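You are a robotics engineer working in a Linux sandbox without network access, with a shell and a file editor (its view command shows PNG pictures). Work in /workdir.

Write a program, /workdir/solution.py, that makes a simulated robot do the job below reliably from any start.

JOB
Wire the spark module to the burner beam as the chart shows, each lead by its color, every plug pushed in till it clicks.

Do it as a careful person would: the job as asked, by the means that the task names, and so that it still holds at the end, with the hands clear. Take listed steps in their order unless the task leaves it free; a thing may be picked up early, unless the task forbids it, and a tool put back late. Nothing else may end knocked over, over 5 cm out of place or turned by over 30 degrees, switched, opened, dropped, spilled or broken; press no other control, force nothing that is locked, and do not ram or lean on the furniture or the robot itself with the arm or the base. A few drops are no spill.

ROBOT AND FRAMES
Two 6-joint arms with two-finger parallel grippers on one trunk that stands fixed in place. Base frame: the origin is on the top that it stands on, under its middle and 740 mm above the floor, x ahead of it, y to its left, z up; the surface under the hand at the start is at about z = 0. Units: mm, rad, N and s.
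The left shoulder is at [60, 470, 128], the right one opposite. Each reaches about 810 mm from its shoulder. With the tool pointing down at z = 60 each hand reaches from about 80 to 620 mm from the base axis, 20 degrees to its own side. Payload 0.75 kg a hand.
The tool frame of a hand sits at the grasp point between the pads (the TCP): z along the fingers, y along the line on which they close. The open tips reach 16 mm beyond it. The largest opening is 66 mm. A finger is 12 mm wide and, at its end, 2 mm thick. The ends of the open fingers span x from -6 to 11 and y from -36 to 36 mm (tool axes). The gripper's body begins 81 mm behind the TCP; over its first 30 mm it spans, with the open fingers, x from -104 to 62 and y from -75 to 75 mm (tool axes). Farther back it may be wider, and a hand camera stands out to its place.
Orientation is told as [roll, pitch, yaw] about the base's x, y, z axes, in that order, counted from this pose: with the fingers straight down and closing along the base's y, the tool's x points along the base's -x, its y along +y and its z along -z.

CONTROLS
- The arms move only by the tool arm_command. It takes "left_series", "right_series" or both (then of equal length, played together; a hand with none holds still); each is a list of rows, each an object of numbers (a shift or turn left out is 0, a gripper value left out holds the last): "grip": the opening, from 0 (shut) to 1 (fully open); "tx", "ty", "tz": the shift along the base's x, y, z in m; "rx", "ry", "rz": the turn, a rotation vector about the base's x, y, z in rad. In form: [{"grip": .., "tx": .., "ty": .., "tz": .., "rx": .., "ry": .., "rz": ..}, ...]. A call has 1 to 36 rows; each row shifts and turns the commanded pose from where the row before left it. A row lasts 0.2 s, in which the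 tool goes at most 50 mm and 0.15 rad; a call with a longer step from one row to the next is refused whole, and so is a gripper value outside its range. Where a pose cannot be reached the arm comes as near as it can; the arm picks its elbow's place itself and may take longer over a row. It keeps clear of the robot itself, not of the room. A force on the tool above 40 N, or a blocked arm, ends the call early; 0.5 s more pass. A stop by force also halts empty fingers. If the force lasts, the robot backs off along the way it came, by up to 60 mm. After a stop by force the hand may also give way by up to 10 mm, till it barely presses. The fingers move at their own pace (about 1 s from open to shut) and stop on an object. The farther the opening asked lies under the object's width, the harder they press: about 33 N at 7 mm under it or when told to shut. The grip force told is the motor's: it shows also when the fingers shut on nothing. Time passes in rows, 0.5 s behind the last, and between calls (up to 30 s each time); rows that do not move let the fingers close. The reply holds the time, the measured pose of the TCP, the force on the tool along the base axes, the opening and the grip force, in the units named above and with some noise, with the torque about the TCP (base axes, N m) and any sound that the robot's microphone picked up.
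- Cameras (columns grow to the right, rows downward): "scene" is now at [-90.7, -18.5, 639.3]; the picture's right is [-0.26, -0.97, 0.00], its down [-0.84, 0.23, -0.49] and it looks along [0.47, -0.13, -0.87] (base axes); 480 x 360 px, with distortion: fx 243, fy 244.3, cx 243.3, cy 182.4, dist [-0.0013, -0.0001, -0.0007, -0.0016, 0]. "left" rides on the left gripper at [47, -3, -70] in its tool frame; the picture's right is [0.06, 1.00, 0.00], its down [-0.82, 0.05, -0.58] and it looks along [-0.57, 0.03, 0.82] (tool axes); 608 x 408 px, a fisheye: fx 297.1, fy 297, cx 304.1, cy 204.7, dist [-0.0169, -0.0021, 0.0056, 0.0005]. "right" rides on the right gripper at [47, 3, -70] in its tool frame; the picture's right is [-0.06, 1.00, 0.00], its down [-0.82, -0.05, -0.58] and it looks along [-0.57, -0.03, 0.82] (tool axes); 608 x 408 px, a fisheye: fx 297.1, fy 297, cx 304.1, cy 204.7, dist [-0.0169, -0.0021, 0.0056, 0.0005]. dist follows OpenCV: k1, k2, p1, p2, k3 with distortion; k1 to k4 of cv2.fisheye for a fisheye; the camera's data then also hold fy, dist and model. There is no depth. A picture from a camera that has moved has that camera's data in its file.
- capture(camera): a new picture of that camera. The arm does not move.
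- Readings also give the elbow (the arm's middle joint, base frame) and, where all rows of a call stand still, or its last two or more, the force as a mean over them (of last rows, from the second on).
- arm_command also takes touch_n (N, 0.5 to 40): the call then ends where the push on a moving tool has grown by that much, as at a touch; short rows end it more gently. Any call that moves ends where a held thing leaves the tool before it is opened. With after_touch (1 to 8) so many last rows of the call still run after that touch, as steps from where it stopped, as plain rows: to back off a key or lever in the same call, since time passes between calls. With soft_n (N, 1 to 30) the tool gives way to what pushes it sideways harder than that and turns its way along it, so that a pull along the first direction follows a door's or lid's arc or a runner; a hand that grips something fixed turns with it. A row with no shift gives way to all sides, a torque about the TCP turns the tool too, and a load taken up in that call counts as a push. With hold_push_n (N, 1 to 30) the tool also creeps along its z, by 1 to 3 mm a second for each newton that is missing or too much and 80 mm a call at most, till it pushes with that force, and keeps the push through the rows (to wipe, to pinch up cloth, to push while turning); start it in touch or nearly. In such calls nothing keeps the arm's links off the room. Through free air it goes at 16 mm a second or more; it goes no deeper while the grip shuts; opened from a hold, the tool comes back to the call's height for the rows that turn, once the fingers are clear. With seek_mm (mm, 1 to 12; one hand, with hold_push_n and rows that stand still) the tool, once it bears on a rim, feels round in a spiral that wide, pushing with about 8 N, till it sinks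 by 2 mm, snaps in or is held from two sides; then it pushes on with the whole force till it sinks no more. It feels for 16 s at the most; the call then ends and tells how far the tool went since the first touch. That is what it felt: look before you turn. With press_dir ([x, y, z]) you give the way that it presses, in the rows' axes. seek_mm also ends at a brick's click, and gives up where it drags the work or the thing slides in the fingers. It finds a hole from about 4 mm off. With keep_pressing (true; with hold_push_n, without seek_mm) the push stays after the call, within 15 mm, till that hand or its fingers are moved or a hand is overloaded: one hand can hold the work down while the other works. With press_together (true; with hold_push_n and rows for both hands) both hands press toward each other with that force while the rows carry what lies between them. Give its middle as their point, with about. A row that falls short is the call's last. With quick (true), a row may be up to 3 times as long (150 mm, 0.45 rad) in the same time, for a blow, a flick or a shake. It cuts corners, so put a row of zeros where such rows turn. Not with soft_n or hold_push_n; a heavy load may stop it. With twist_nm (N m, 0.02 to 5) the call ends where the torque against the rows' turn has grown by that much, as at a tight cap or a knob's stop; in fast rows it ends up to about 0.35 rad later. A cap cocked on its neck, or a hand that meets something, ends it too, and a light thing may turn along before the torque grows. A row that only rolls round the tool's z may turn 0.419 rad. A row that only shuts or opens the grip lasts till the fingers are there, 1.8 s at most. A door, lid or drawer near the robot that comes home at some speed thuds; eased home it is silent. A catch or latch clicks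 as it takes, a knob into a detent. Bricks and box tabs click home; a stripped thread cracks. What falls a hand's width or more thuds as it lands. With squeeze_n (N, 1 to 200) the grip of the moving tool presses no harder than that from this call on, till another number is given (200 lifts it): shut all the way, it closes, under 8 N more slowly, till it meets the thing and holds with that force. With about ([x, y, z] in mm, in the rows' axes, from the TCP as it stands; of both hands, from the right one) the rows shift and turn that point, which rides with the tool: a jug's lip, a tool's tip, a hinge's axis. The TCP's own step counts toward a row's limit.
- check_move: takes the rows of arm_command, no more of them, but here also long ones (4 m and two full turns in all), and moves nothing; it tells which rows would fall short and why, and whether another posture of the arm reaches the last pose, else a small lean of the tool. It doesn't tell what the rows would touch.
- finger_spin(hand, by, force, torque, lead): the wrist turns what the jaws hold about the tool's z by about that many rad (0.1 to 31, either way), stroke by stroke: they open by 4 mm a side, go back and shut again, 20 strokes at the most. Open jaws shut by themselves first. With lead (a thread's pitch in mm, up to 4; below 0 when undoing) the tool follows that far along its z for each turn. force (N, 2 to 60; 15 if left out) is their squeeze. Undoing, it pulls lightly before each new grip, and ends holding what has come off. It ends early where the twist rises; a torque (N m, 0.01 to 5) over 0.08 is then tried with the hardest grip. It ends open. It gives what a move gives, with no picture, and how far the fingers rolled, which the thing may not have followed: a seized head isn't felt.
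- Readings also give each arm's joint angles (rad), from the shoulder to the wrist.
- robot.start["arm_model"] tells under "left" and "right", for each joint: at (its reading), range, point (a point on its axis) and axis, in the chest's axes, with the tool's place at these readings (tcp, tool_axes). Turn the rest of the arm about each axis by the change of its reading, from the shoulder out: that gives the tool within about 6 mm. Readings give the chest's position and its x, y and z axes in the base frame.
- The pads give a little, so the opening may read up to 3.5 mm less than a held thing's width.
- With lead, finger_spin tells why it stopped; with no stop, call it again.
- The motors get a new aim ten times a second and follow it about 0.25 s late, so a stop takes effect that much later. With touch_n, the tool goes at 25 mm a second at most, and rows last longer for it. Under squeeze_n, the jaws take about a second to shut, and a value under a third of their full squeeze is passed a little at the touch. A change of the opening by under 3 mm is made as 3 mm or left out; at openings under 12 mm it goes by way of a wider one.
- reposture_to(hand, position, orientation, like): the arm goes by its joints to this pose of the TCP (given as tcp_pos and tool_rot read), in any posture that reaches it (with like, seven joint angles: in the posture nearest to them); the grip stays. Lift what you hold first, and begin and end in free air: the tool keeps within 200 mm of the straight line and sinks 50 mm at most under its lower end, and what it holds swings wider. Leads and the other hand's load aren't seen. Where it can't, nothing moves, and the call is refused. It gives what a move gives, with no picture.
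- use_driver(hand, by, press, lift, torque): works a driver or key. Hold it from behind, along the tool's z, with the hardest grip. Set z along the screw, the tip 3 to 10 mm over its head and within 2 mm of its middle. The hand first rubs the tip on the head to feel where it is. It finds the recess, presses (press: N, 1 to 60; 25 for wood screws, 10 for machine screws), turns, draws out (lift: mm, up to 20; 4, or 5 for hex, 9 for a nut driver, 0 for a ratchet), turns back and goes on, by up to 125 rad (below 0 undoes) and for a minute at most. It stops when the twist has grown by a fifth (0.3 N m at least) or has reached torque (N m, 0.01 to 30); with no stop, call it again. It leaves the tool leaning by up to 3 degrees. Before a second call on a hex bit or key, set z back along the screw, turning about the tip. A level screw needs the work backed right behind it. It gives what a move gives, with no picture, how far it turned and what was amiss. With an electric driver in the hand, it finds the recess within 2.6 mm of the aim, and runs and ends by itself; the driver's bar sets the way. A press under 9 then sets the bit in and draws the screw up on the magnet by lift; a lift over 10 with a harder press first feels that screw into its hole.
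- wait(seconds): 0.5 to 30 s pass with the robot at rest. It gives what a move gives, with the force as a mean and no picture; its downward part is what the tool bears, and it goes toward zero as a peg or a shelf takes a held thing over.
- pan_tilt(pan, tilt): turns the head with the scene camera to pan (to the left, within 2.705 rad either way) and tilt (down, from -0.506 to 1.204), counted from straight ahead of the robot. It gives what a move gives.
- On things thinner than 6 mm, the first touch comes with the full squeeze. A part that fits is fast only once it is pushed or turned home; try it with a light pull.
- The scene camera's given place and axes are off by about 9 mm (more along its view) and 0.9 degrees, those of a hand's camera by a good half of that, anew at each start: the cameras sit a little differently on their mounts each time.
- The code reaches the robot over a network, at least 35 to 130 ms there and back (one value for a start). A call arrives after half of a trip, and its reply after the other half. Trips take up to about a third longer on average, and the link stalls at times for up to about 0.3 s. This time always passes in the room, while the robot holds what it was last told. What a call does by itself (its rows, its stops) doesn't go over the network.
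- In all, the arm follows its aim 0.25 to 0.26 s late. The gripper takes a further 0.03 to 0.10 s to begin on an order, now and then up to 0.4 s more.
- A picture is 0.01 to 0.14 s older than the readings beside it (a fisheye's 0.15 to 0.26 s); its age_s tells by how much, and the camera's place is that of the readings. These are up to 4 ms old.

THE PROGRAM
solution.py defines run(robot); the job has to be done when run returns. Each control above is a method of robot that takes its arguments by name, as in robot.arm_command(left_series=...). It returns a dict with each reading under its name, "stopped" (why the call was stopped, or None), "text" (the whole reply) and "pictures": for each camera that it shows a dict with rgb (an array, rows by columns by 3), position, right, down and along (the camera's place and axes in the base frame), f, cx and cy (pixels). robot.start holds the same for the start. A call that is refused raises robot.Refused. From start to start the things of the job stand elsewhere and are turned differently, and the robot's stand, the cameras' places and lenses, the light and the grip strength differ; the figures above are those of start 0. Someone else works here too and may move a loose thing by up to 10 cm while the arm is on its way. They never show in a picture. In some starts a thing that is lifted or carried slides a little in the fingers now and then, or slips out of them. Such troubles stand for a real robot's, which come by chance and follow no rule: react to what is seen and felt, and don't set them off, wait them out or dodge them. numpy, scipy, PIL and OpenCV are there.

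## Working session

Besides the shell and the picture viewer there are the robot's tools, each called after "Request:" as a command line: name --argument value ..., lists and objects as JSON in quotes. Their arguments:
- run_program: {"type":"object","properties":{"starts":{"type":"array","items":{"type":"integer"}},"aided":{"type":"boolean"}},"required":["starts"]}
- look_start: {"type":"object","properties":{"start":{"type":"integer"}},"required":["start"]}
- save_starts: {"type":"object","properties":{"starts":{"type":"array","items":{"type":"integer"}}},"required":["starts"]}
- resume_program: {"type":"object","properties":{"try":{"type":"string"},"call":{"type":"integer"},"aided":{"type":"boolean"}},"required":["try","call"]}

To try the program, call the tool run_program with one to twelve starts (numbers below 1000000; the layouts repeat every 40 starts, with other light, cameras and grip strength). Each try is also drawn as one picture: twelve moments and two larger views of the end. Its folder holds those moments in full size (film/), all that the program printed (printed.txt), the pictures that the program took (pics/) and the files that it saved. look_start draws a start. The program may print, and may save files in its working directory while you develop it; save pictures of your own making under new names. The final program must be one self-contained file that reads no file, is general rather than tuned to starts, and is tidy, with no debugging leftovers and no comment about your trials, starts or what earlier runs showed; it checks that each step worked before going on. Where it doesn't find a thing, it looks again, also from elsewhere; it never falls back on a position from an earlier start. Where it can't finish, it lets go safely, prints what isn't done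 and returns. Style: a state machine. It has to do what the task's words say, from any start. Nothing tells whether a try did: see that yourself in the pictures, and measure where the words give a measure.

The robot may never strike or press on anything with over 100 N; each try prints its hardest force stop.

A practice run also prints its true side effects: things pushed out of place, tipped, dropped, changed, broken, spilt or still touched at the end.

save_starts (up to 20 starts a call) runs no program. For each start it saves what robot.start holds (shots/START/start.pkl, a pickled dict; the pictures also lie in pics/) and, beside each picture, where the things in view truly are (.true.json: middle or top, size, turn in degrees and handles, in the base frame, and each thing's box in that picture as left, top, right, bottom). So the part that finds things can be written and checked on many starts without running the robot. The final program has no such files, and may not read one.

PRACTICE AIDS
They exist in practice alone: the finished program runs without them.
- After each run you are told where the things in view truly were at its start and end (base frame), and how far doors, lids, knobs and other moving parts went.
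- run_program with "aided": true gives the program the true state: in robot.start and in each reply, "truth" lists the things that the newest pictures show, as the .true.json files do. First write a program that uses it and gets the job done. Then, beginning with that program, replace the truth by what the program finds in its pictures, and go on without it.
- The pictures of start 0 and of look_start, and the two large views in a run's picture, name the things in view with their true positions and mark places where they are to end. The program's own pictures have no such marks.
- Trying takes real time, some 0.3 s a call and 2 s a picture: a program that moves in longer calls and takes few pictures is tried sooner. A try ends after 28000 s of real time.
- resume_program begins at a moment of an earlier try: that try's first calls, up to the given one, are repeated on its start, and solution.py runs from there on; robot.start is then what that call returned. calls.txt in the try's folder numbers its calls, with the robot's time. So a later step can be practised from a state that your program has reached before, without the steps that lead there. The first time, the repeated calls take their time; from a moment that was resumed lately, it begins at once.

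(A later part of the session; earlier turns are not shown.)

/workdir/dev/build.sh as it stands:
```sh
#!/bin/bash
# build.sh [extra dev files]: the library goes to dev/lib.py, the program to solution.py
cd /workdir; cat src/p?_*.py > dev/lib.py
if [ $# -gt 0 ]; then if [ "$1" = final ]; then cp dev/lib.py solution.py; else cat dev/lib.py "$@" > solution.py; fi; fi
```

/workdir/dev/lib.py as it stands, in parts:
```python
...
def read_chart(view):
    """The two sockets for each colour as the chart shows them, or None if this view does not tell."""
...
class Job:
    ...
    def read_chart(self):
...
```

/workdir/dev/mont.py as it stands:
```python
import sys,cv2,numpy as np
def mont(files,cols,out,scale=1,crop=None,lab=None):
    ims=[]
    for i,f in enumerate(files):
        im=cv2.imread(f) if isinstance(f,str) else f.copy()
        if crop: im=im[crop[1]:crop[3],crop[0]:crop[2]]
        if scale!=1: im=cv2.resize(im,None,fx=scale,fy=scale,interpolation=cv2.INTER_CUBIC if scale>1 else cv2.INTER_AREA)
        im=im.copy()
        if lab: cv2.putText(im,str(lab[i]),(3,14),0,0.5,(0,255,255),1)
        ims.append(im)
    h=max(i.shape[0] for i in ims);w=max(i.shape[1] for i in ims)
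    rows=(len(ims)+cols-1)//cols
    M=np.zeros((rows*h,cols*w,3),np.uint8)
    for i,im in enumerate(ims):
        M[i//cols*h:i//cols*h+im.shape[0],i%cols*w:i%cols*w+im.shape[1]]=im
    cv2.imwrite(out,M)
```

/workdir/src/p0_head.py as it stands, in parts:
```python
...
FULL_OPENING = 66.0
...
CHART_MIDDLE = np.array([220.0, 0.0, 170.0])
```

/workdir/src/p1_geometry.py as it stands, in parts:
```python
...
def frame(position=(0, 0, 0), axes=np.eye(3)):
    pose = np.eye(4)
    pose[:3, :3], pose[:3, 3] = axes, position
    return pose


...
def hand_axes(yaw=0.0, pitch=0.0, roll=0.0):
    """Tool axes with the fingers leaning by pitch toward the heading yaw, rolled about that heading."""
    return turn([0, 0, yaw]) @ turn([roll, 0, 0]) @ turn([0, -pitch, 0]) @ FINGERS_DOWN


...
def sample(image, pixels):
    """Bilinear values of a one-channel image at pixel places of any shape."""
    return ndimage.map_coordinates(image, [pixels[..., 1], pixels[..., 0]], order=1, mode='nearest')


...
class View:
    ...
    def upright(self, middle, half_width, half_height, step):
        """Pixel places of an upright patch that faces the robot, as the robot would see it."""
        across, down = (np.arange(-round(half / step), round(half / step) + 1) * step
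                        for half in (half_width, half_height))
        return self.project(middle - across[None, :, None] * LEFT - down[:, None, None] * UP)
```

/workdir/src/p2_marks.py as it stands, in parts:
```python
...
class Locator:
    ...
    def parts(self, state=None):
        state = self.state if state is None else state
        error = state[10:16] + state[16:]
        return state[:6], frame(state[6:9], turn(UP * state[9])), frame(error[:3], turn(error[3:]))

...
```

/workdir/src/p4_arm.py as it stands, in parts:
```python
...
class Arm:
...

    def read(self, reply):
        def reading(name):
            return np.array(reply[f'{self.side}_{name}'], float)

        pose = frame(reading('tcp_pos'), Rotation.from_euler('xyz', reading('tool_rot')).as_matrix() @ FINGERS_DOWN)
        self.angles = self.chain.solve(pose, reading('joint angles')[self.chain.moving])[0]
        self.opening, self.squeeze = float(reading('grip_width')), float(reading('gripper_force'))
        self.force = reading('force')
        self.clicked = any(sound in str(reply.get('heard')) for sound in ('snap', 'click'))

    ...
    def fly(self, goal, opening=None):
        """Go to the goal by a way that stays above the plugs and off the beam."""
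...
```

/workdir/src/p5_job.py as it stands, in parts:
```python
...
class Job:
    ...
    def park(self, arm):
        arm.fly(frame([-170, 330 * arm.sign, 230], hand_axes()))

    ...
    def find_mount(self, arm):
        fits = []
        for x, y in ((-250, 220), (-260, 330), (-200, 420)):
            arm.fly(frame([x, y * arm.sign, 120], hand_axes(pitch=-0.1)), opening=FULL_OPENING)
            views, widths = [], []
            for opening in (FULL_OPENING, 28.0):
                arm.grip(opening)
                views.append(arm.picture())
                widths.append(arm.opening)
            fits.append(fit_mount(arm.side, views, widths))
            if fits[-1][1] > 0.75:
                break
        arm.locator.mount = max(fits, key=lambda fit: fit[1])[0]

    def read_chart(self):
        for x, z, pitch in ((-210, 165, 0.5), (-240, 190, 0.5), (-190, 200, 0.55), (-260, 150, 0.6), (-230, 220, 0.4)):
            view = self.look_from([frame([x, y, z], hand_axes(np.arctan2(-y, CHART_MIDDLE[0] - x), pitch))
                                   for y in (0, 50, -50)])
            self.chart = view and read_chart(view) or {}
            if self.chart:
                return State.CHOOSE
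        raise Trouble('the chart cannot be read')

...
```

```bash
cd /workdir/dev; cat > t7.py <<'E'
from t1 import *
OBS=pickle.load(open('obs.pkl','rb'));ims=[]
for k in(11,):
    view=OBS[k][2];pixels = view.upright(CHART_MIDDLE, 240, 190, 1.0)
    value = sample(view.rgb.max(2), pixels)
    dark = ndimage.binary_closing(value < 0.45 * np.percentile(value, 90), np.ones((1, 7)))
    gaps = ndimage.label(~dark)[0]
    dark |= np.bincount(gaps.ravel())[gaps] < 400
    o=ndimage.binary_opening(dark, np.ones((15, 21)))
    ims.append(np.dstack([value,dark*120+value/2,o*200]).astype(np.uint8))
    try: r=read_chart(view);print(r and {c:(a.label,b.label) for c,(a,b) in r.items()})
    except Exception as e: print(e)
mont(ims,1,'../v/a.png',scale=2)
E
python t7.py
```

```text
None
```

View /workdir/v/a.png

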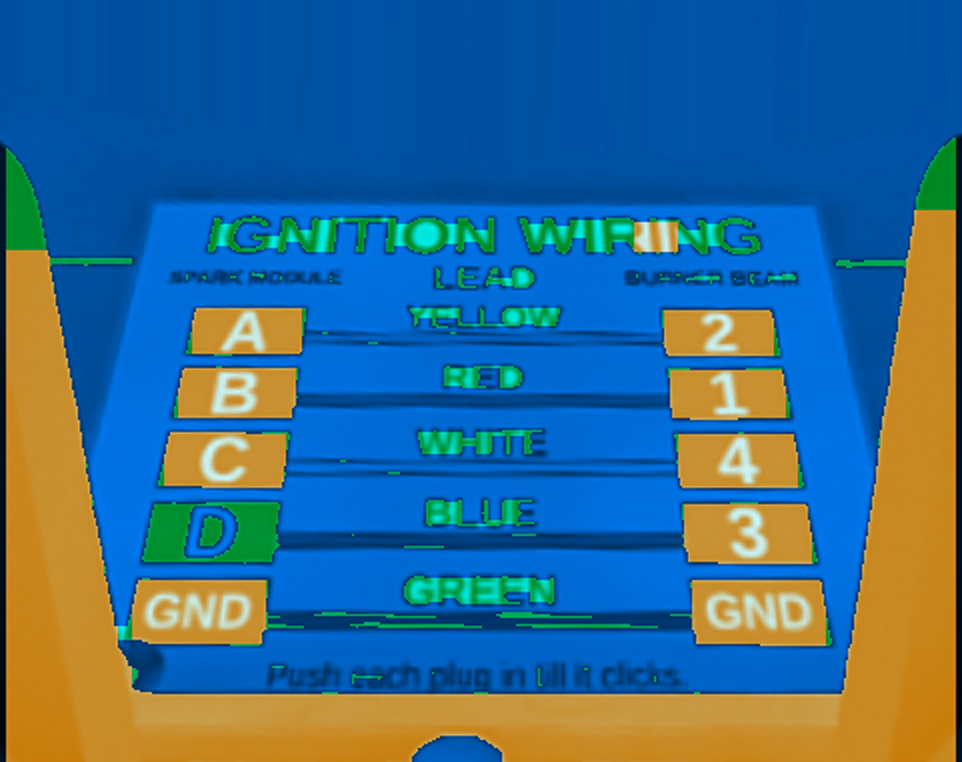

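```bash
cd /workdir; python - <<'E'
s=open('src/p3_leads.py').read()
s=s.replace("[gaps] < 400","[gaps] < 1000")
open('src/p3_leads.py','w').write(s)
s=open('src/p4_arm.py').read()
s=s.replace('''    def read(self, reply):''','''    def station(self, x, out, z, pitch=0.0):
        """A hand pose that is given from the robot's base, out mm to this arm's own side."""
        return inv(self.locator.parts()[1]) @ frame([x, out * self.sign, z], hand_axes(pitch=pitch))

    def read(self, reply):''')
open('src/p4_arm.py','w').write(s)
s=open('src/p5_job.py').read()
s=s.replace("arm.fly(frame([-170, 330 * arm.sign, 230], hand_axes()))","arm.fly(arm.station(310, 390, 230))")
s=s.replace("""        for x, y in ((-250, 220), (-260, 330), (-200, 420)):
            arm.fly(frame([x, y * arm.sign, 120], hand_axes(pitch=-0.1)), opening=FULL_OPENING)
""","""        for x, out in ((230, 250), (230, 150), (280, 450)):
            arm.fly(arm.station(x, out, 120, -0.1), opening=FULL_OPENING)
""")
s=s.replace("((-210, 165, 0.5), (-240, 190, 0.5), (-190, 200, 0.55), (-260, 150, 0.6), (-230, 220, 0.4))","((-240, 185, 0.5), (-210, 165, 0.5), (-190, 210, 0.55), (-270, 160, 0.6), (-230, 230, 0.4))")
open('src/p5_job.py','w').write(s)
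E
dev/build.sh dev/debug.py; cd dev; python t7.py
```

```text
{'yellow': ('A', '2'), 'red': ('B', '1'), 'white': ('C', '4'), 'blue': ('D', '3'), 'green': ('GND', 'GND')}
```

Request:
run_program --starts '[0]' --aided true

```text
start 0: the program ran to its end; ended at 1411 s after 903 calls; force stops 2, the hardest at 49 N; side effects: none; picture: runs/012_start0/film.png
truly, at the start (base frame, mm): red lead middle [256.0, -71.0, 3.0]; red plug middle [377.0, -47.0, 7.0], turned -97.0 degrees; red plug middle [367.0, -126.0, 7.0], turned -97.0 degrees; yellow lead middle [127.0, -283.0, 3.0]; yellow plug middle [239.0, -232.0, 7.0], turned -84.0 degrees; yellow plug middle [248.0, -311.0, 7.0], turned -84.0 degrees; blue lead middle [269.0, 55.0, 3.0]; blue plug middle [384.0, 100.0, 7.0], turned -88.0 degrees; blue plug middle [387.0, 19.0, 7.0], turned -88.0 degrees; white lead middle [295.0, -246.0, 3.0]; white plug middle [425.0, -228.0, 6.0], turned -114.0 degrees; white plug middle [393.0, -300.0, 7.0], turned -114.0 degrees; green lead middle [199.0, 203.0, 3.0]; green plug middle [322.0, 213.0, 7.0], turned -104.0 degrees; green plug middle [303.0, 136.0, 7.0], turned -104.0 degrees
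truly, at the end (base frame, mm): red lead middle [338.0, 45.0, 15.0]; red plug middle [459.0, 145.0, 32.0], turned -89.0 degrees; red plug middle [427.0, -66.0, 32.0], turned -90.0 degrees; yellow lead middle [360.0, -34.0, 33.0]; yellow plug middle [459.0, 65.0, 32.0], turned -89.0 degrees; yellow plug middle [427.0, -32.0, 32.0], turned -90.0 degrees; blue lead middle [364.0, -209.0, 15.0]; blue plug middle [426.0, -134.0, 32.0], turned -89.0 degrees; blue plug middle [459.0, -285.0, 32.0], turned -90.0 degrees; white lead middle [359.0, -209.0, 27.0]; white plug middle [427.0, -100.0, 32.0], turned -90.0 degrees; white plug middle [459.0, -355.0, 32.0], turned 92.0 degrees; green lead middle [362.0, -233.0, 22.0]; green plug middle [309.0, -129.0, 7.0], turned -155.0 degrees; green plug middle [427.0, -168.0, 32.0], turned -90.0 degrees
ALIGN: the white plug does not line up with its socket
PUSH: the white plug is not to be made out in the fingers
ALIGN: the white plug is not to be made out in the fingers
ALIGN: the white plug is not to be made out in the fingers
ALIGN: the white plug is not to be made out in the fingers
RECOVER: the right arm was stopped: stopped in row 1 (right hand): the force on the tool passed its limit at 49 N (the readings are from after the stop); the commanded pose is now the measured one
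ALIGN: the white plug is not to be made out in the fingers
ALIGN: the white plug is not to be made out in the fingers
GRASP: the right arm was stopped: stopped in row 1 (right hand): the force on the tool passed its limit at 43 N (the readings are from after the stop); the commanded pose is now the measured one
ALIGN: the yellow plug does not line up with its socket
REACH: the fingers do not get down round the green plug
REACH: the green plug is no longer where it was
REACH: the green plug is no longer where it was
REACH: the green plug is no longer where it was
REACH: the green plug is no longer where it was
REACH: the green plug is no longer where it was
REACH: the green plug is no longer where it was
REACH: the green plug is no longer where it was
REACH: the green plug is no longer where it was
REACH: the green plug is no longer where it was
REACH: the green plug is no longer where it was
ALIGN: the white plug does not line up with its socket
ALIGN: the white plug does not line up with its socket
REACH: the green plug is not to be made out between the fingers
REACH: the green plug is no longer where it was
REACH: the green plug is not to be made out between the fingers
REACH: the green plug is not to be made out between the fingers
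REACH: the green plug is not to be made out between the fingers
REACH: the green plug is not to be made out between the fingers
REACH: the green plug is not to be made out between the fingers
REACH: the green plug is not to be made out between the fingers
Not done: green to beam socket GND.
calls 903 pics 325 sim 1411.4 real 1476 {'FIND_BEAM': 1, 'CALIBRATE': 1, 'READ_CHART': 1, 'CHOOSE': 45, 'red': 2, 'LOCATE': 44, 'PLAN': 44, 'REACH': 44, 'GRASP': 23, 'ALIGN': 19, 'PUSH': 10, 'RELEASE': 9, 'white': 11, 'RECOVER': 31, 'blue': 3, 'LAY_DOWN': 3, 'yellow': 4, 'green': 24, 'UNCOVER': 2, 'INSPECT': 1, 'FINISH': 1}
```

```bash
cd /workdir/runs/012_start0; ls | head -30; head -230 trace.txt | cut -c1-210
```

```text
calls.txt
film
film.png
log.pkl
pics
printed.txt
snap_122_choose.pkl
snap_150_choose.pkl
snap_175_choose.pkl
snap_195_choose.pkl
snap_213_choose.pkl
snap_232_choose.pkl
snap_250_choose.pkl
snap_268_choose.pkl
snap_284_choose.pkl
snap_314_choose.pkl
snap_343_choose.pkl
snap_361_choose.pkl
snap_387_choose.pkl
snap_39_choose.pkl
snap_415_choose.pkl
snap_443_choose.pkl
snap_458_choose.pkl
snap_473_choose.pkl
snap_492_choose.pkl
snap_517_choose.pkl
snap_523_uncover.pkl
snap_531_choose.pkl
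snap_535_uncover.pkl
snap_543_choose.pkl
FIND_BEAM None #0 sim 0 real 0
   #1 l mv [-126.7  488.7  230. ] err [-0.7  1.8  8.7] rot [-1.  -0.1 -0. ] F [ 8.4 -3.3  6. ] w 66.0  st 0.00
   #2 r mv [-126.7 -291.3  230. ] err [-2.2  0.1  1.6] rot [ 0.2 -0.  -0.1] F [7.1 3.7 4.4] w 66.0  st 0.00
CALIBRATE None #2 sim 4 real 2
   #3 l mv [-206.7  348.7  120. ] err [-5.9  5.  -4.7] rot [ 0.8 -0.3  0. ] F [ 1.2 -0.6  4.9] w 66.0  st 0.00
   #4 grip 66.0 -> 66.0 sq 0.1
   #6 grip 28.0 -> 27.9 sq 0.0
     mount [ 48.4  -4.7 -64.9] 0.84
   #8 l mv [-170.  130.  190.] err [-0.3 -3.2 -9.8] rot [ 0.4 -0.2 -1. ] F [-3.9 13.4 -6.4] w 66.0  st 0.00
   #9 pic3 l marks 6 jump [-8.2  8.8 -6.7] cpu 2.1
   #10 l mv [-120.  200.  115.] err [0.2 0.2 1.9] rot [-0.2  0.2  0.1] F [  4.9 -12.4   1.3] w 66.0  st 0.00
   #11 pic4 l marks 11 jump [2.2 1.3 0.9] cpu 1.2
   #12 l mv [-130.  110.  115.] err [-2.   0.2 -4.1] rot [ 0.3  0.2 -0.1] F [-5.4 16.  -3.2] w 66.0  st 0.00
   #13 pic5 l marks 6 jump [ 2.2 -0.2  1.5] cpu 0.8
   #14 l mv [-260.  130.  180.] err [ 0.9 -1.8  2.6] rot [ 0.  -0.1  0.3] F [  4.4 -14.4   3.2] w 66.0  st 0.00
   #15 pic6 l marks 9 jump [-0.6 -0.6  0. ] cpu 0.9
   #16 l mv [-220.  300.  180.] err [-1.1  0.7  7.5] rot [-0.9 -0.4  0.1] F [ 3.9 -9.3  4.2] w 66.0  st 0.00
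   #17 pic7 l marks 4 jump [-0.2 -0.3  0.7] cpu 0.5
   #18 l mv [-130.  300.  180.] err [ 1.4  0.5 -5.1] rot [0.6 0.6 0. ] F [-7.6  8.1 -4.5] w 66.0  st 0.00
   #19 pic8 l marks 3 jump [ 0.2 -0.1  0.7] cpu 0.5
   #20 l mv [-128.3  498.   229.9] err [1.3 0.7 4. ] rot [-0.6 -0.2 -0.2] F [ 8.1 -3.1  3.2] w 66.0  st 0.00
   #21 r mv [-206.7 -151.3  120. ] err [-1.2 -1.1 -3.2] rot [-0.3 -0.1 -0.2] F [ 1.7 -0.2  5. ] w 66.0  st 0.00
   #22 grip 66.0 -> 66.0 sq 0.2
   #24 grip 28.0 -> 27.9 sq 0.0
     mount [ 48.3   2.6 -76.3] 0.87
   #26 r mv [-170. -130.  190.] err [ 0.3 -0.8  2.2] rot [-0.  -0.   0.2] F [ 1.6  0.1 -6.8] w 66.0  st 0.00
   #27 pic11 r marks 8 jump [-4.5  4.3 -0.1] cpu 2.6
   #28 r mv [-120. -200.  115.] err [-2.2 -0.6 -2. ] rot [-0.4  0.4  0.3] F [-0.8  1.2  5.4] w 66.0  st 0.00
   #29 pic12 r marks 9 jump [-0.8 -2.2  0.6] cpu 0.9
   #30 r mv [-130. -110.  115.] err [ 1.8 -0.2 -3. ] rot [ 0.  -0.2 -0.3] F [-5.2 -6.5 -2.8] w 66.0  st 0.00
   #31 pic13 r marks 8 jump [ 0.3 -0.5  0.5] cpu 1.0
   #32 r mv [-260. -130.  180.] err [ 0.1 -0.4  3.7] rot [-0.1 -0.6 -0.1] F [ 4.4  6.6 -0.2] w 66.0  st 0.00
   #33 pic14 r marks 11 jump [ 0.3  0.9 -0.6] cpu 1.0
   #34 r mv [-130. -300.  180.] err [ 0.1 -0.4 -0.7] rot [1.  0.4 0.2] F [-8.2 -2.2 -3.3] w 66.0  st 0.00
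   #35 pic15 r marks 2 jump [0.5 0.3 0.4] cpu 0.4
    red ['[-72.1 -25.6   6.3] y-8.2 r-0.3', '[-60.7  52.8   6.1] y-8.2 r-6.8']
    yellow ['[-199.1 -132.5    5.2] y1.5 r-3.3', '[-191.3 -211.4    6.1] y4.4 r-3.4']
    green ['[-137.   236.2    6.3] y-14.9 r-3.8', '[-117.9  313.9    6.2] y-13.5 r-3.9']
    blue ['[-52.1 119.1   6.5] y2.1 r-2.8', '[-55.  199.2   6.1] y3.2 r-1.2']
    white ['[ -45.8 -199.8    6.8] y-23.8 r-0.7', '[ -12.5 -126.3    6.4] y-23.4 r0.7']
    left [-1.4 -0.1 -0.3  6.4  1.  -0.2] [ 430.4 -110.     0.1] -0.8986831960286072
    right [ 0.2 -0.1  0.   0.2 -0.8 -2.8] [440.  -98.9   0.1] 0.19572896156954464
READ_CHART None #35 sim 57 real 56
   #36 r mv [-240.    0.  185.] err [-3.   2.8 -3.6] rot [-0.3 -0.8  0.3] F [-0.4 -9.6 -3.5] w 66.0  st 0.00
   #37 pic16 r marks 11 jump [-0.   0.2 -0.6] cpu 1.0
     chart None
   #38 r mv [-210.    0.  165.] err [-0.6  0.1  0.5] rot [-0.1 -0.1  0.2] F [-0.5  0.8  4.8] w 66.0  st 0.00
   #39 pic17 r marks 12 jump [ 0.  -0.3  0.4] cpu 1.3
     chart {'yellow': ('A', '2'), 'red': ('B', '1'), 'white': ('C', '4'), 'blue': ('D', '3'), 'green': ('GND', 'GND')}
CHOOSE None #39 sim 63 real 63
LOCATE red #39 sim 63 real 63
   #40 r mv [-96.8  13.6 180. ] err [ 2.5 -0.2 -1.9] rot [ 0.7 -0.1 -0.2] F [ -9.1 -11.8  -4.5] w 66.0  st 0.00
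   #41 pic18 r marks 10 jump [-0.3 -0.2 -0. ] cpu 1.1
     found red ['1.20 [-61.9  53.4   5.5] y-6.8 r-3.1', '1.20 [-72.3 -26.1   6. ] y-8.4 r-4.6'] T[377.0, -47.0, 7.0] y-7 r0 T[367.0, -126.0, 7.0] y-7 r0
PLAN red #41 sim 67 real 67
   errand right 0.5 False [-72.3 -26.1   6. ] y-8.4 r0.0 -> ('module', 'B') [-12.8  34.   32. ] y0.0 r0.0 roll 0.00
REACH red #41 sim 67 real 68
   #42 r mv [-72.8 -26.   66.3] err [ 1.1 -0.7  1.4] rot [-0.3 -0.  -0.2] F [0.2 2.4 3.8] w 44.0  st 0.00
   #43 pic19 r marks 6 jump [ 0.1 -0.  -0.1] cpu 0.8
     found red ['1.18 [-62.4  53.2   6.8] y-6.0 r-1.5', '1.10 [-72.9 -25.8   7.2] y-7.5 r-1.6'] T[377.0, -47.0, 7.0] y-7 r0 T[367.0, -126.0, 7.0] y-7 r0
   #44 r mv [-73.4 -25.8  32.5] err [-1.1 -0.1 -0.5] rot [ 0.  -0.2  0.2] F [1.  2.7 4.2] w 27.1  st 0.00
   #45 pic20 r marks 2 jump [-0.3  0.1 -0.1] cpu 0.4
     refit red [-73.3 -25.7   7.2] y-7.5 r-1.7 d [-0.4  0.1  0. ] T[377.0, -47.0, 7.0] y-7 r0 T[367.0, -126.0, 7.0] y-7 r0
   #46 r mv [-73.8 -25.7  17.5] err [ 0.9 -0.2  0.7] rot [-0.1 -0.2 -0.1] F [-1.8  2.9  9.5] w 27.3  st 0.00
   #47 pic21 r marks 1 jump [-0.  -0.2 -0.1] cpu 0.4
     refit red [-73.3 -25.8   7. ] y-7.5 r-1.5 d [ 0.  -0.  -0.2] T[377.0, -47.0, 7.0] y-7 r0 T[367.0, -126.0, 7.0] y-7 r0
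GRASP red #47 sim 76 real 76
   #48 grip 0 -> 11.7 sq 33.1
ALIGN red #48 sim 79 real 77
   #49 r mv [-66.2  34.   58.1] err [-0.4  0.3 -1.6] rot [-0.2  0.1 -0.2] F [2.2 3.  4.3] w 11.7  st 0.00
   #50 pic22 r marks 3 jump [ 0.2  0.1 -0.1] cpu 0.4
     refit red [-66.4  34.2  45.3] y0.1 r1.9 d [ 0.1 -0.2 -0. ] T[377.0, -46.0, 7.0] y-8 r0 T[373.0, -66.0, 45.0] y1 r3
     pin [-40.2   0.2  14.1] held [ 5.6 -0.2  9.6] vs first [-0.1 -0.2  0.1] [-0.1 -2.  -0.2]
   #51 r mv [-39.9  34.2  43.1] err [ 0.9 -0.  -0.3] rot [0.5 0.1 0.3] F [ -7.6 -10.1   0.6] w 11.7  st 0.00
   #52 pic23 r marks 2 jump [-0.  -0.2  0.1] cpu 0.5
     refit red [-39.4  33.8  31.8] y0.0 r-0.2 d [ 0.1 -0.2 -0. ] T[377.0, -46.0, 7.0] y-10 r0 T[400.0, -66.0, 31.0] y0 r1
     pin [-13.2  -0.2  -0.3] held [ 5.6 -0.2  9.7] vs first [-0.1 -0.2  0.1] [ 0. -2.  0.]
   #53 r mv [-29.9  34.2  43.1] err [-0.8 -0.3  0.2] rot [-0.2  0.1 -0.3] F [ -7.8 -10.9  -0.9] w 11.7  st 0.00
   #54 pic24 r marks 3 jump [ 0.1  0.2 -0. ] cpu 0.5
     refit red [-31.   33.9  32.2] y-0.3 r-0.1 d [ 0.  -0.2  0. ] T[378.0, -46.0, 7.0] y-13 r0 T[408.0, -66.0, 32.0] y0 r1
     pin [-4.8 -0.2  0.1] held [ 5.6 -0.2  9.6] vs first [-0.  -0.2 -0. ] [-0. -2. -0.]
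PUSH red #54 sim 85 real 87
   #55 r mv [-24.9  34.2  43.1] err [ 3.2 -0.1  0.3] rot [ 0.4  0.1 -0.1] F [-9.3 -2.2  0.6] w 11.7 11.0 st 0.00
   #56 r mv [-19.7  34.2  43.1] err [ 1.3 -0.1  0.1] rot [-0.1  0.   0.3] F [-12.2  -4.3  -0.6] w 11.7 11.0 st 0.00
   #57 r mv [-16.4  34.2  43.1] err [-0.7  0.2  0.1] rot [ 0.   0.1 -0.1] F [-18.3 -11.3   1.6] w 11.7 11.0 st 0.00
   #58 r mv [-15.1  34.2  43.1] err [-1.   0.5  0.4] rot [ 0.   0.3 -0.1] F [-20.2 -12.2   3.3] w 11.7 11.0 st 0.00
   #59 r mv [-14.1  34.2  43.1] err [-1.8  0.4  0.2] rot [0.  0.2 0. ] F [-14.2   0.1   8.2] w 11.7 11.0 st 0.00
   #60 pic25 r marks 3 jump [-0.5 -0.1 -0.1] cpu 0.6
     refit red [-17.1  34.3  32.3] y-0.0 r0.1 d [-0.1 -0.2  0.1] T[378.0, -45.0, 7.0] y-17 r0 T[423.0, -66.0, 32.0] y0 r1
     pin [9.2 0.3 0.3] held [ 5.7 -0.2  9.4] vs first [ 0.1 -0.2 -0.2] [ 0.  -2.2  0. ]
     HEARD snap
   #61 r mv [-14.5  34.2  43. ] err [1.8 0.3 0.3] rot [ 0.4  0.1 -0.2] F [-16.9  -5.4  -0.8] w 11.7 17.0 st 0.00
RELEASE red #61 sim 95 real 95
   #62 r mv [-12.6  34.5  43.3] err [ 0.2 -0.1 -0.1] rot [-0.   0.  -0.1] F [-6.2 -5.9  2.7] w 11.7  st 0.00
   #63 grip 23.0 -> 22.7 sq 0.1
   #64 r mv [-27.2  34.6  88.4] err [ 0.1  0.1 -4.3] rot [-0.5  0.6 -0.1] F [ 1.3  0.9 -5.7] w 22.7  st 0.00
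   #65 grip 50.0 -> 49.5 sq 0.0
   #66 pic26 r marks 12 jump [-0.  -0.3  0. ] cpu 1.9
     refit red [-12.5  34.1  32.3] y-0.1 r-0.0 d [0.2 0.1 0.3] T[378.0, -45.0, 7.0] y-17 r0 T[427.0, -66.0, 32.0] y0 r1
CHOOSE red #66 sim 101 real 101
LOCATE red #66 sim 101 real 101
   #67 r mv [-92.2 -16.6 180. ] err [-0.6  2.1  4.8] rot [ 0.7 -0.3  0.4] F [-0.7 -0.6 -5.4] w 65.6  st 0.00
   #68 pic27 r marks 7 jump [ 0.   0.1 -0. ] cpu 1.0
     found red ['1.20 [-61.5  55.4   7.5] y-15.9 r-3.3'] T[378.0, -45.0, 7.0] y-17 r0 T[427.0, -66.0, 32.0] y0 r1
PLAN red #68 sim 106 real 105
   errand left 0.5 False [-61.5  55.4   7.5] y-15.9 r0.0 -> ('beam', '1') [ 19.2 245.   32. ] y0.0 r0.0 roll 0.00
REACH red #68 sim 106 real 105
   #69 r mv [-131.5 -290.8  229.6] err [-1.8 -0.7  5.4] rot [ 0.6 -0.5 -0.1] F [8.8 3.3 2.6] w 65.6  st 0.00
   #70 l mv [-62.   55.5  67.8] err [ -9.2   1.4 -14.7] rot [ 0.6  0.4 -0.7] F [-1.  -1.1  4. ] w 44.0  st 0.00
   #71 pic28 l marks 6 jump [0.8 0.  0.7] cpu 0.8
     found red ['1.20 [-61.2  55.7   6.8] y-17.4 r-0.8'] T[378.0, -45.0, 7.0] y-17 r0 T[427.0, -66.0, 32.0] y0 r1
   #72 l mv [-61.6  55.9  32.1] err [-2.3  4.9 -7.9] rot [ 0.8  0.2 -0.2] F [ 0.7 -5.1  3.4] w 27.1  st 0.00
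   #73 pic29 l marks 1 jump [0.1 0.3 0.3] cpu 0.5
     refit red [-61.6  55.9   7.1] y-17.5 r-1.1 d [-0.5  0.   0.2] T[378.0, -45.0, 7.0] y-17 r0 T[427.0, -66.0, 32.0] y0 r1
   #74 l mv [-62.1  56.   17.4] err [0.3 0.7 1.3] rot [ 0.  -0.1  0.1] F [-8.5 17.   5.6] w 27.3  st 0.00
   #75 pic30 l marks 1 jump [ 0.  -0.1 -0.2] cpu 0.5
     refit red [-61.   56.    7.1] y-18.6 r-1.2 d [0.5 0.3 0.1] T[378.0, -45.0, 7.0] y-19 r0 T[427.0, -66.0, 32.0] y0 r1
GRASP red #75 sim 118 real 115
   #76 grip 0 -> 11.7 sq 33.2
ALIGN red #76 sim 120 real 117
   #77 l mv [-35.4 245.   58.4] err [ 4.1 -3.6  3.4] rot [-0.  -0.4  0. ] F [-7.5  7.5  1.8] w 11.7  st 0.00
   #78 pic31 l marks 4 jump [-0.5  0.2 -0.1] cpu 0.7
     refit red [-31.8 241.7  50.2] y-0.3 r-0.7 d [-1.2  0.1 -0.2] T[409.0, 141.0, 49.0] y0 r1 T[427.0, -66.0, 32.0] y0 r0
     pin [-37.6  -3.4  17.9] held [ 5.9  0.1 10. ] vs first [ 1.2  0.1 -0.4] [0.2 1.1 0.3]
   #79 l mv [ -8.4 244.9  43.6] err [0.8 0.4 0.5] rot [-0.2 -0.  -0.5] F [-5.9  7.6  2.1] w 11.7  st 0.00
   #80 pic32 l marks 2 jump [ 0.3 -0.5  0. ] cpu 0.5
     refit red [ -6.9 245.   32.4] y-0.3 r0.6 d [-1.1  0.2 -0.3] T[433.0, 144.0, 32.0] y-1 r2 T[427.0, -66.0, 32.0] y0 r0
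     pin [-12.7  -0.2   0.7] held [ 5.8  0.2 10.2] vs first [ 1.1  0.2 -0.2] [0.1 0.6 0.2]
   #81 l mv [  1.5 244.8  43.7] err [-2.1  0.4 -1.7] rot [0.1 0.3 0.1] F [-7.6  9.9  0.1] w 11.7  st 0.00
   #82 pic33 l marks 2 jump [ 0.3 -0.2  0. ] cpu 0.6
     refit red [ -0.5 245.1  30.5] y-0.0 r-0.6 d [-1.3  0.1 -0.1] T[440.0, 145.0, 30.0] y0 r1 T[427.0, -66.0, 32.0] y0 r0
     pin [-6.2  0.1 -1.8] held [5.9 0.1 9.9] vs first [ 1.2  0.1 -0.6] [0.2 0.9 0.3]
   #83 l mv [  1.7 244.9  43.5] err [-0.4 -0.  -0.3] rot [0.1 0.2 0.1] F [-7.5  8.5  0.5] w 11.7  st 0.00
   #84 pic34 l marks 2 jump [-0.  0. -0.] cpu 0.5
     refit red [  1.3 245.   31.7] y0.3 r-0.4 d [-1.4  0.1 -0.1] T[442.0, 145.0, 31.0] y0 r1 T[427.0, -66.0, 32.0] y0 r0
     pin [-4.5  0.1 -0.5] held [5.9 0.1 9.9] vs first [ 1.2  0.1 -0.6] [0.1 1.1 0.2]
PUSH red #84 sim 130 real 132
   #85 l mv [  6.7 244.9  43.5] err [3.7 1.  0.2] rot [ 0.  -0.  -0.1] F [-10.2   3.1  -1.6] w 11.7 11.0 st 0.00
   #86 l mv [ 12.4 244.9  43.5] err [0.3 0.5 0.3] rot [ 0.2  0.1 -0. ] F [-15.7   7.5   0.7] w 11.7 11.0 st 0.00
   #87 l mv [ 14.7 244.9  43.5] err [-0.7  0.6  0.2] rot [-0.   0.1  0.4] F [-20.7  10.3   3.7] w 11.7 11.0 st 0.00
   #88 l mv [ 16.  244.9  43.5] err [-1.5  0.5  0.2] rot [-0.1  0.2  0.4] F [-22.1  12.7   3.6] w 11.7 11.0 st 0.00
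   #89 pic35 l marks 2 jump [ 0.1 -0.3  0.1] cpu 0.5
     refit red [ 14.1 245.2  32.4] y0.6 r-0.3 d [-1.8  0.1  0. ] T[455.0, 145.0, 32.0] y0 r1 T[427.0, -66.0, 32.0] y0 r0
     pin [8.3 0.5 0.3] held [6.3 0.1 9.5] vs first [ 1.6  0.1 -0.9] [0.  1.2 0. ]
     HEARD snap
   #90 l mv [ 16.5 244.9  43.4] err [1.6 0.4 0.4] rot [-0.1 -0.2  0.3] F [-23.8   8.9   4.3] w 11.7 17.0 st 0.00
RELEASE red #90 sim 138 real 141
   #91 l mv [ 18.2 245.3  43.8] err [ 0.1 -0.3 -0. ] rot [-0.1  0.   0.2] F [-9.8  8.   3.9] w 11.7  st 0.00
   #92 grip 23.0 -> 22.7 sq 0.1
   #93 l mv [  4.5 244.8  88.9] err [-0.4  1.5 -3.7] rot [0.7 0.4 0. ] F [ 5.6 -6.8 -3.4] w 22.7  st 0.00
   #94 grip 50.0 -> 49.5 sq 0.1
   #95 pic36 l marks 3 jump [-0.4  0.1  0.7] cpu 0.5
     refit red [ 18.3 245.4  32.6] y0.4 r-1.7 d [-0.9  0.4  0.6] T[459.0, 145.0, 32.0] y0 r1 T[427.0, -66.0, 32.0] y0 r0
CHOOSE red #95 sim 144 real 146
LOCATE white #95 sim 144 real 146
   #96 l mv [-127.7  497.2  229.8] err [ 1.7  1.6 12.1] rot [-0.7 -0.6  0.4] F [ 0.  -1.2 -7.1] w 49.5  st 0.00
   #97 r mv [ -65.  -163.1  180. ] err [ 0.3 -0.2 -7.9] rot [-0.6  0.5  0.1] F [-7.9 -5.5 -2.1] w 65.6  st 0.00
   #98 pic37 r marks 4 jump [-0.1  0.   0.5] cpu 0.7
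     found white ['1.19 [ -46.  -199.7    7.3] y-23.5 r-2.0', '1.11 [ -13.9 -127.     6.8] y-22.6 r-1.7'] T[425.0, -228.0, 6.0] y-24 r0 T[393.0, -300.0, 7.0] y-24 r0
PLAN white #98 sim 150 real 150
   errand right 0.5 False [ -13.9 -127.     6.8] y-22.6 r0.0 -> ('module', 'C') [-12.8   0.   32. ] y0.0 r0.0 roll 0.00
REACH white #98 sim 150 real 151
   #99 r mv [ -14.4 -126.9   67.1] err [-0.7  0.1 -1.7] rot [-0.6 -0.2 -0.3] F [-7.1 -6.9  0.4] w 43.6  st 0.00
   #100 pic38 r marks 7 jump [-0.2  0.1  0.6] cpu 1.3
     found white ['1.15 [ -14.1 -127.2    6.9] y-23.5 r-0.2', '1.10 [ -46.  -200.4    6.5] y-23.4 r0.7'] T[425.0, -228.0, 6.0] y-24 r0 T[393.0, -300.0, 7.0] y-24 r0
   #101 r mv [ -14.6 -126.9   32.2] err [-0.5 -1.9 -0.6] rot [-0.6  0.1  0.4] F [1.3 1.  3.8] w 26.6  st 0.00
   #102 pic39 r marks 2 jump [ 0.5 -0.1 -0.2] cpu 0.4
     refit white [ -13.8 -127.3    6.6] y-23.6 r-0.2 d [ 0.4  0.  -0.3] T[425.0, -228.0, 6.0] y-24 r0 T[393.0, -300.0, 7.0] y-24 r0
   #103 r mv [ -14.3 -127.1   16.9] err [ 0.2 -0.5  1.6] rot [-0.  -0.4  0.1] F [-0.7  0.8  7.7] w 27.1  st 0.00
   #104 pic40 r marks 1 jump [ 0.1 -0.1  0.1] cpu 0.3
     refit white [ -14.  -127.3    6.9] y-23.8 r-0.6 d [-0.2 -0.1  0.3] T[425.0, -228.0, 6.0] y-24 r0 T[393.0, -300.0, 7.0] y-24 r0
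GRASP white #104 sim 160 real 160
   #105 grip 0 -> 11.7 sq 33.1
ALIGN white #105 sim 162 real 161
   #106 r mv [-66.2   0.   58.8] err [-1.   0.2 -1.6] rot [0.2 0.2 0.4] F [1.9 2.  4.1] w 11.7  st 0.00
   #107 pic41 r marks 2 jump [-0.1 -0.2 -0.1] cpu 0.4
     refit white [-67.3  -0.1  45.1] y-0.2 r0.9 d [ 0.1 -0.1 -0.2] T[372.0, -100.0, 45.0] y0 r1 T[394.0, -300.0, 7.0] y-32 r0
     pin [-41.1  -0.2  13.5] held [ 5.8 -0.1 10.4] vs first [-0.  -0.1  0.2] [ 0.3 -1.1  0.5]
   #108 r mv [-40.1   0.1  43.9] err [ 0.7 -0.3 -0.8] rot [ 0.1  0.  -0.3] F [-7.4 -8.8  1.7] w 11.7  st 0.00
   #109 pic42 r marks 2 jump [-0.1 -0.  -0. ] cpu 0.5
     refit white [-39.6  -0.3  31.2] y-0.3 r-0.2 d [ 0.1 -0.1 -0.1] T[400.0, -100.0, 31.0] y0 r0 T[394.0, -300.0, 7.0] y-32 r0
     pin [-13.4  -0.4  -0.9] held [ 5.9 -0.1 10.3] vs first [-0.  -0.1  0.1] [ 0.3 -1.   0.5]
   #110 r mv [-30.    0.1  43.8] err [-0.1  0.6 -0.2] rot [-0.2  0.1 -0.2] F [-4.9 -7.5  1.6] w 11.7  st 0.00
   #111 pic43 r marks 4 jump [ 0.3 -0.1 -0.1] cpu 0.6
     refit white [-30.2   0.5  31.8] y-0.2 r-0.6 d [-0.1 -0.1  0.1] T[409.0, -100.0, 32.0] y0 r0 T[394.0, -300.0, 7.0] y-32 r0
     pin [-4.   0.4 -0.4] held [ 5.9 -0.1 10.1] vs first [ 0.  -0.1 -0.1] [ 0.3 -0.5  0.6]
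PUSH white #111 sim 169 real 173
   #112 r mv [-25.    0.1  43.7] err [ 2.6 -0.2 -0.1] rot [ 0.2 -0.1  0.1] F [-12.8  -5.9  -0.3] w 11.7 11.0 st 0.00
   #113 r mv [-20.3   0.1  43.7] err [ 1.9 -0.1  0. ] rot [ 0.3  0.1 -0. ] F [-9.4 -2.6 -0.3] w 11.7 11.0 st 0.00
   #114 r mv [-16.5   0.1  43.7] err [-0.7  0.  -0.1] rot [-0.   0.1  0.1] F [-17.9  -9.6  -0.4] w 11.7 11.0 st 0.00
   #115 r mv [-15.1   0.1  43.7] err [-1.5  0.1  0. ] rot [-0.2  0.2 -0.1] F [-19.3 -10.5   0.1] w 11.7 11.0 st 0.00
   #116 pic44 r marks 3 jump [ 0.2 -0.1 -0.1] cpu 0.9
     refit white [-16.7  -0.   31.9] y0.1 r0.1 d [-0.1 -0.1 -0. ] T[422.0, -100.0, 32.0] y0 r0 T[394.0, -300.0, 7.0] y-32 r0
     pin [ 9.5  0.  -0.1] held [ 5.9 -0.1 10.2] vs first [ 0.1 -0.1  0. ] [ 0.2 -0.8  0.4]
     HEARD snap
   #117 r mv [-14.4   0.1  43.8] err [ 1.9 -0.3  0. ] rot [ 0.4 -0.   0.1] F [-16.7  -5.3  -1.7] w 11.7 17.0 st 0.00
RELEASE white #117 sim 178 real 183
   #118 r mv [-12.5  -0.2  43.8] err [0.7 0.1 0. ] rot [ 0.1 -0.  -0.2] F [-5.3 -4.7  2.8] w 11.7  st 0.00
   #119 grip 23.0 -> 22.7 sq 0.0
   #120 r mv [-26.6  -0.1  88.8] err [-0.2  0.4  0.1] rot [0.  0.1 0.3] F [ 0.5 -0.1 -6.1] w 22.7  st 0.00
   #121 grip 50.0 -> 49.5 sq 0.0
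   #122 pic45 r marks 15 jump [-0.4 -0.1  0.1] cpu 1.8
     refit white [-12.4   0.   32. ] y0.2 r-0.5 d [ 0.4  0.  -0. ] T[427.0, -100.0, 32.0] y0 r0 T[394.0, -300.0, 7.0] y-34 r0
CHOOSE white #122 sim 184 real 188
LOCATE white #122 sim 184 real 188
   #123 r mv [ -76.3 -199.7  180. ] err [0.1 1.1 8.6] rot [ 1.2 -0.8  0.4] F [-0.4  0.2 -5.4] w 65.6  st 0.00
   #124 pic46 r marks 6 jump [ 0.6  0.1 -0.2] cpu 0.8
     found white ['1.18 [ -44.2 -199.     4.6] y-33.1 r-2.1'] T[427.0, -100.0, 32.0] y0 r0 T[394.0, -300.0, 7.0] y-34 r0
PLAN white #124 sim 189 real 192
   errand right 0.5 False [ -44.2 -199.     4.6] y-33.1 r0.0 -> ('beam', '4') [  19.2 -255.    32. ] y0.0 r0.0 roll -0.25
REACH white #124 sim 189 real 192
   #125 r mv [ -44.6 -198.7   64.9] err [-2.8 -1.1 -5. ] rot [-1.2  0.2 -0.1] F [-7.2 -4.7  1.7] w 43.6  st 0.00
   #126 pic47 r marks 3 jump [ 0.1  0.  -0.2] cpu 0.6
     found white ['1.20 [ -45.1 -198.6    7.2] y-33.5 r-1.6'] T[427.0, -100.0, 32.0] y0 r0 T[394.0, -300.0, 7.0] y-34 r0
   #127 r mv [ -45.5 -198.3   32.5] err [-0.5 -1.8  0. ] rot [-0.2  0.1 -0.3] F [0.7 2.3 4.6] w 26.6  st 0.00
   #128 pic48 r marks 2 jump [0.4 0.6 0.3] cpu 0.5
     refit white [ -45.  -198.9    6.7] y-33.5 r-0.7 d [ 0.3 -0.2 -0.4] T[427.0, -100.0, 32.0] y0 r0 T[394.0, -300.0, 7.0] y-34 r0
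   #129 r mv [ -45.4 -198.6   17. ] err [ 0.5 -1.3  1.4] rot [-0.4 -0.3 -0.1] F [-2.1  2.3 11.9] w 27.1  st 0.00
   #130 pic49 r marks 2 jump [ 0.  -0.  -0.2] cpu 0.4
     refit white [ -44.7 -199.     6.4] y-33.8 r-0.3 d [ 0.3  0.1 -0.3] T[427.0, -100.0, 32.0] y0 r0 T[394.0, -300.0, 7.0] y-34 r0
GRASP white #130 sim 197 real 200
   #131 grip 0 -> 11.9 sq 32.9
ALIGN white #131 sim 200 real 202
   #132 r mv [ -34.  -252.1   58.4] err [ 1.1  1.6 -1. ] rot [1.  0.  0.6] F [-8.5 -2.7  2.1] w 11.7  st 0.06
   #133 pic50 r marks 1 jump [ 0.2 -0.4  0.6] cpu 0.4
     refit white [ -32.5 -253.7   46.8] y-0.2 r0.7 d [ 0.4 -0.1  0.2] T[427.0, -100.0, 32.0] y0 r0 T[407.0, -354.0, 46.0] y0 r1
     pin [-38.2   1.2  15.1] held [ 5.6 -0.1 10.1] vs first [-0.4 -0.1 -0. ] [ 0.5 -0.5  0.8]
   #134 r mv [  -8.3 -252.1   43.2] err [-0.5 -1.1 -0.3] rot [-0.3  0.  -0.1] F [-7.8 -2.8  1.2] w 11.7  st 0.11
   #135 pic51 r marks 1 jump [ 0.   0.2 -0.3] cpu 0.4
     refit white [  -8.7 -255.9   31.5] y0.1 r0.0 d [ 0.4 -0.1  0.2] T[427.0, -100.0, 32.0] y0 r0 T[430.0, -356.0, 31.0] y0 r1
```

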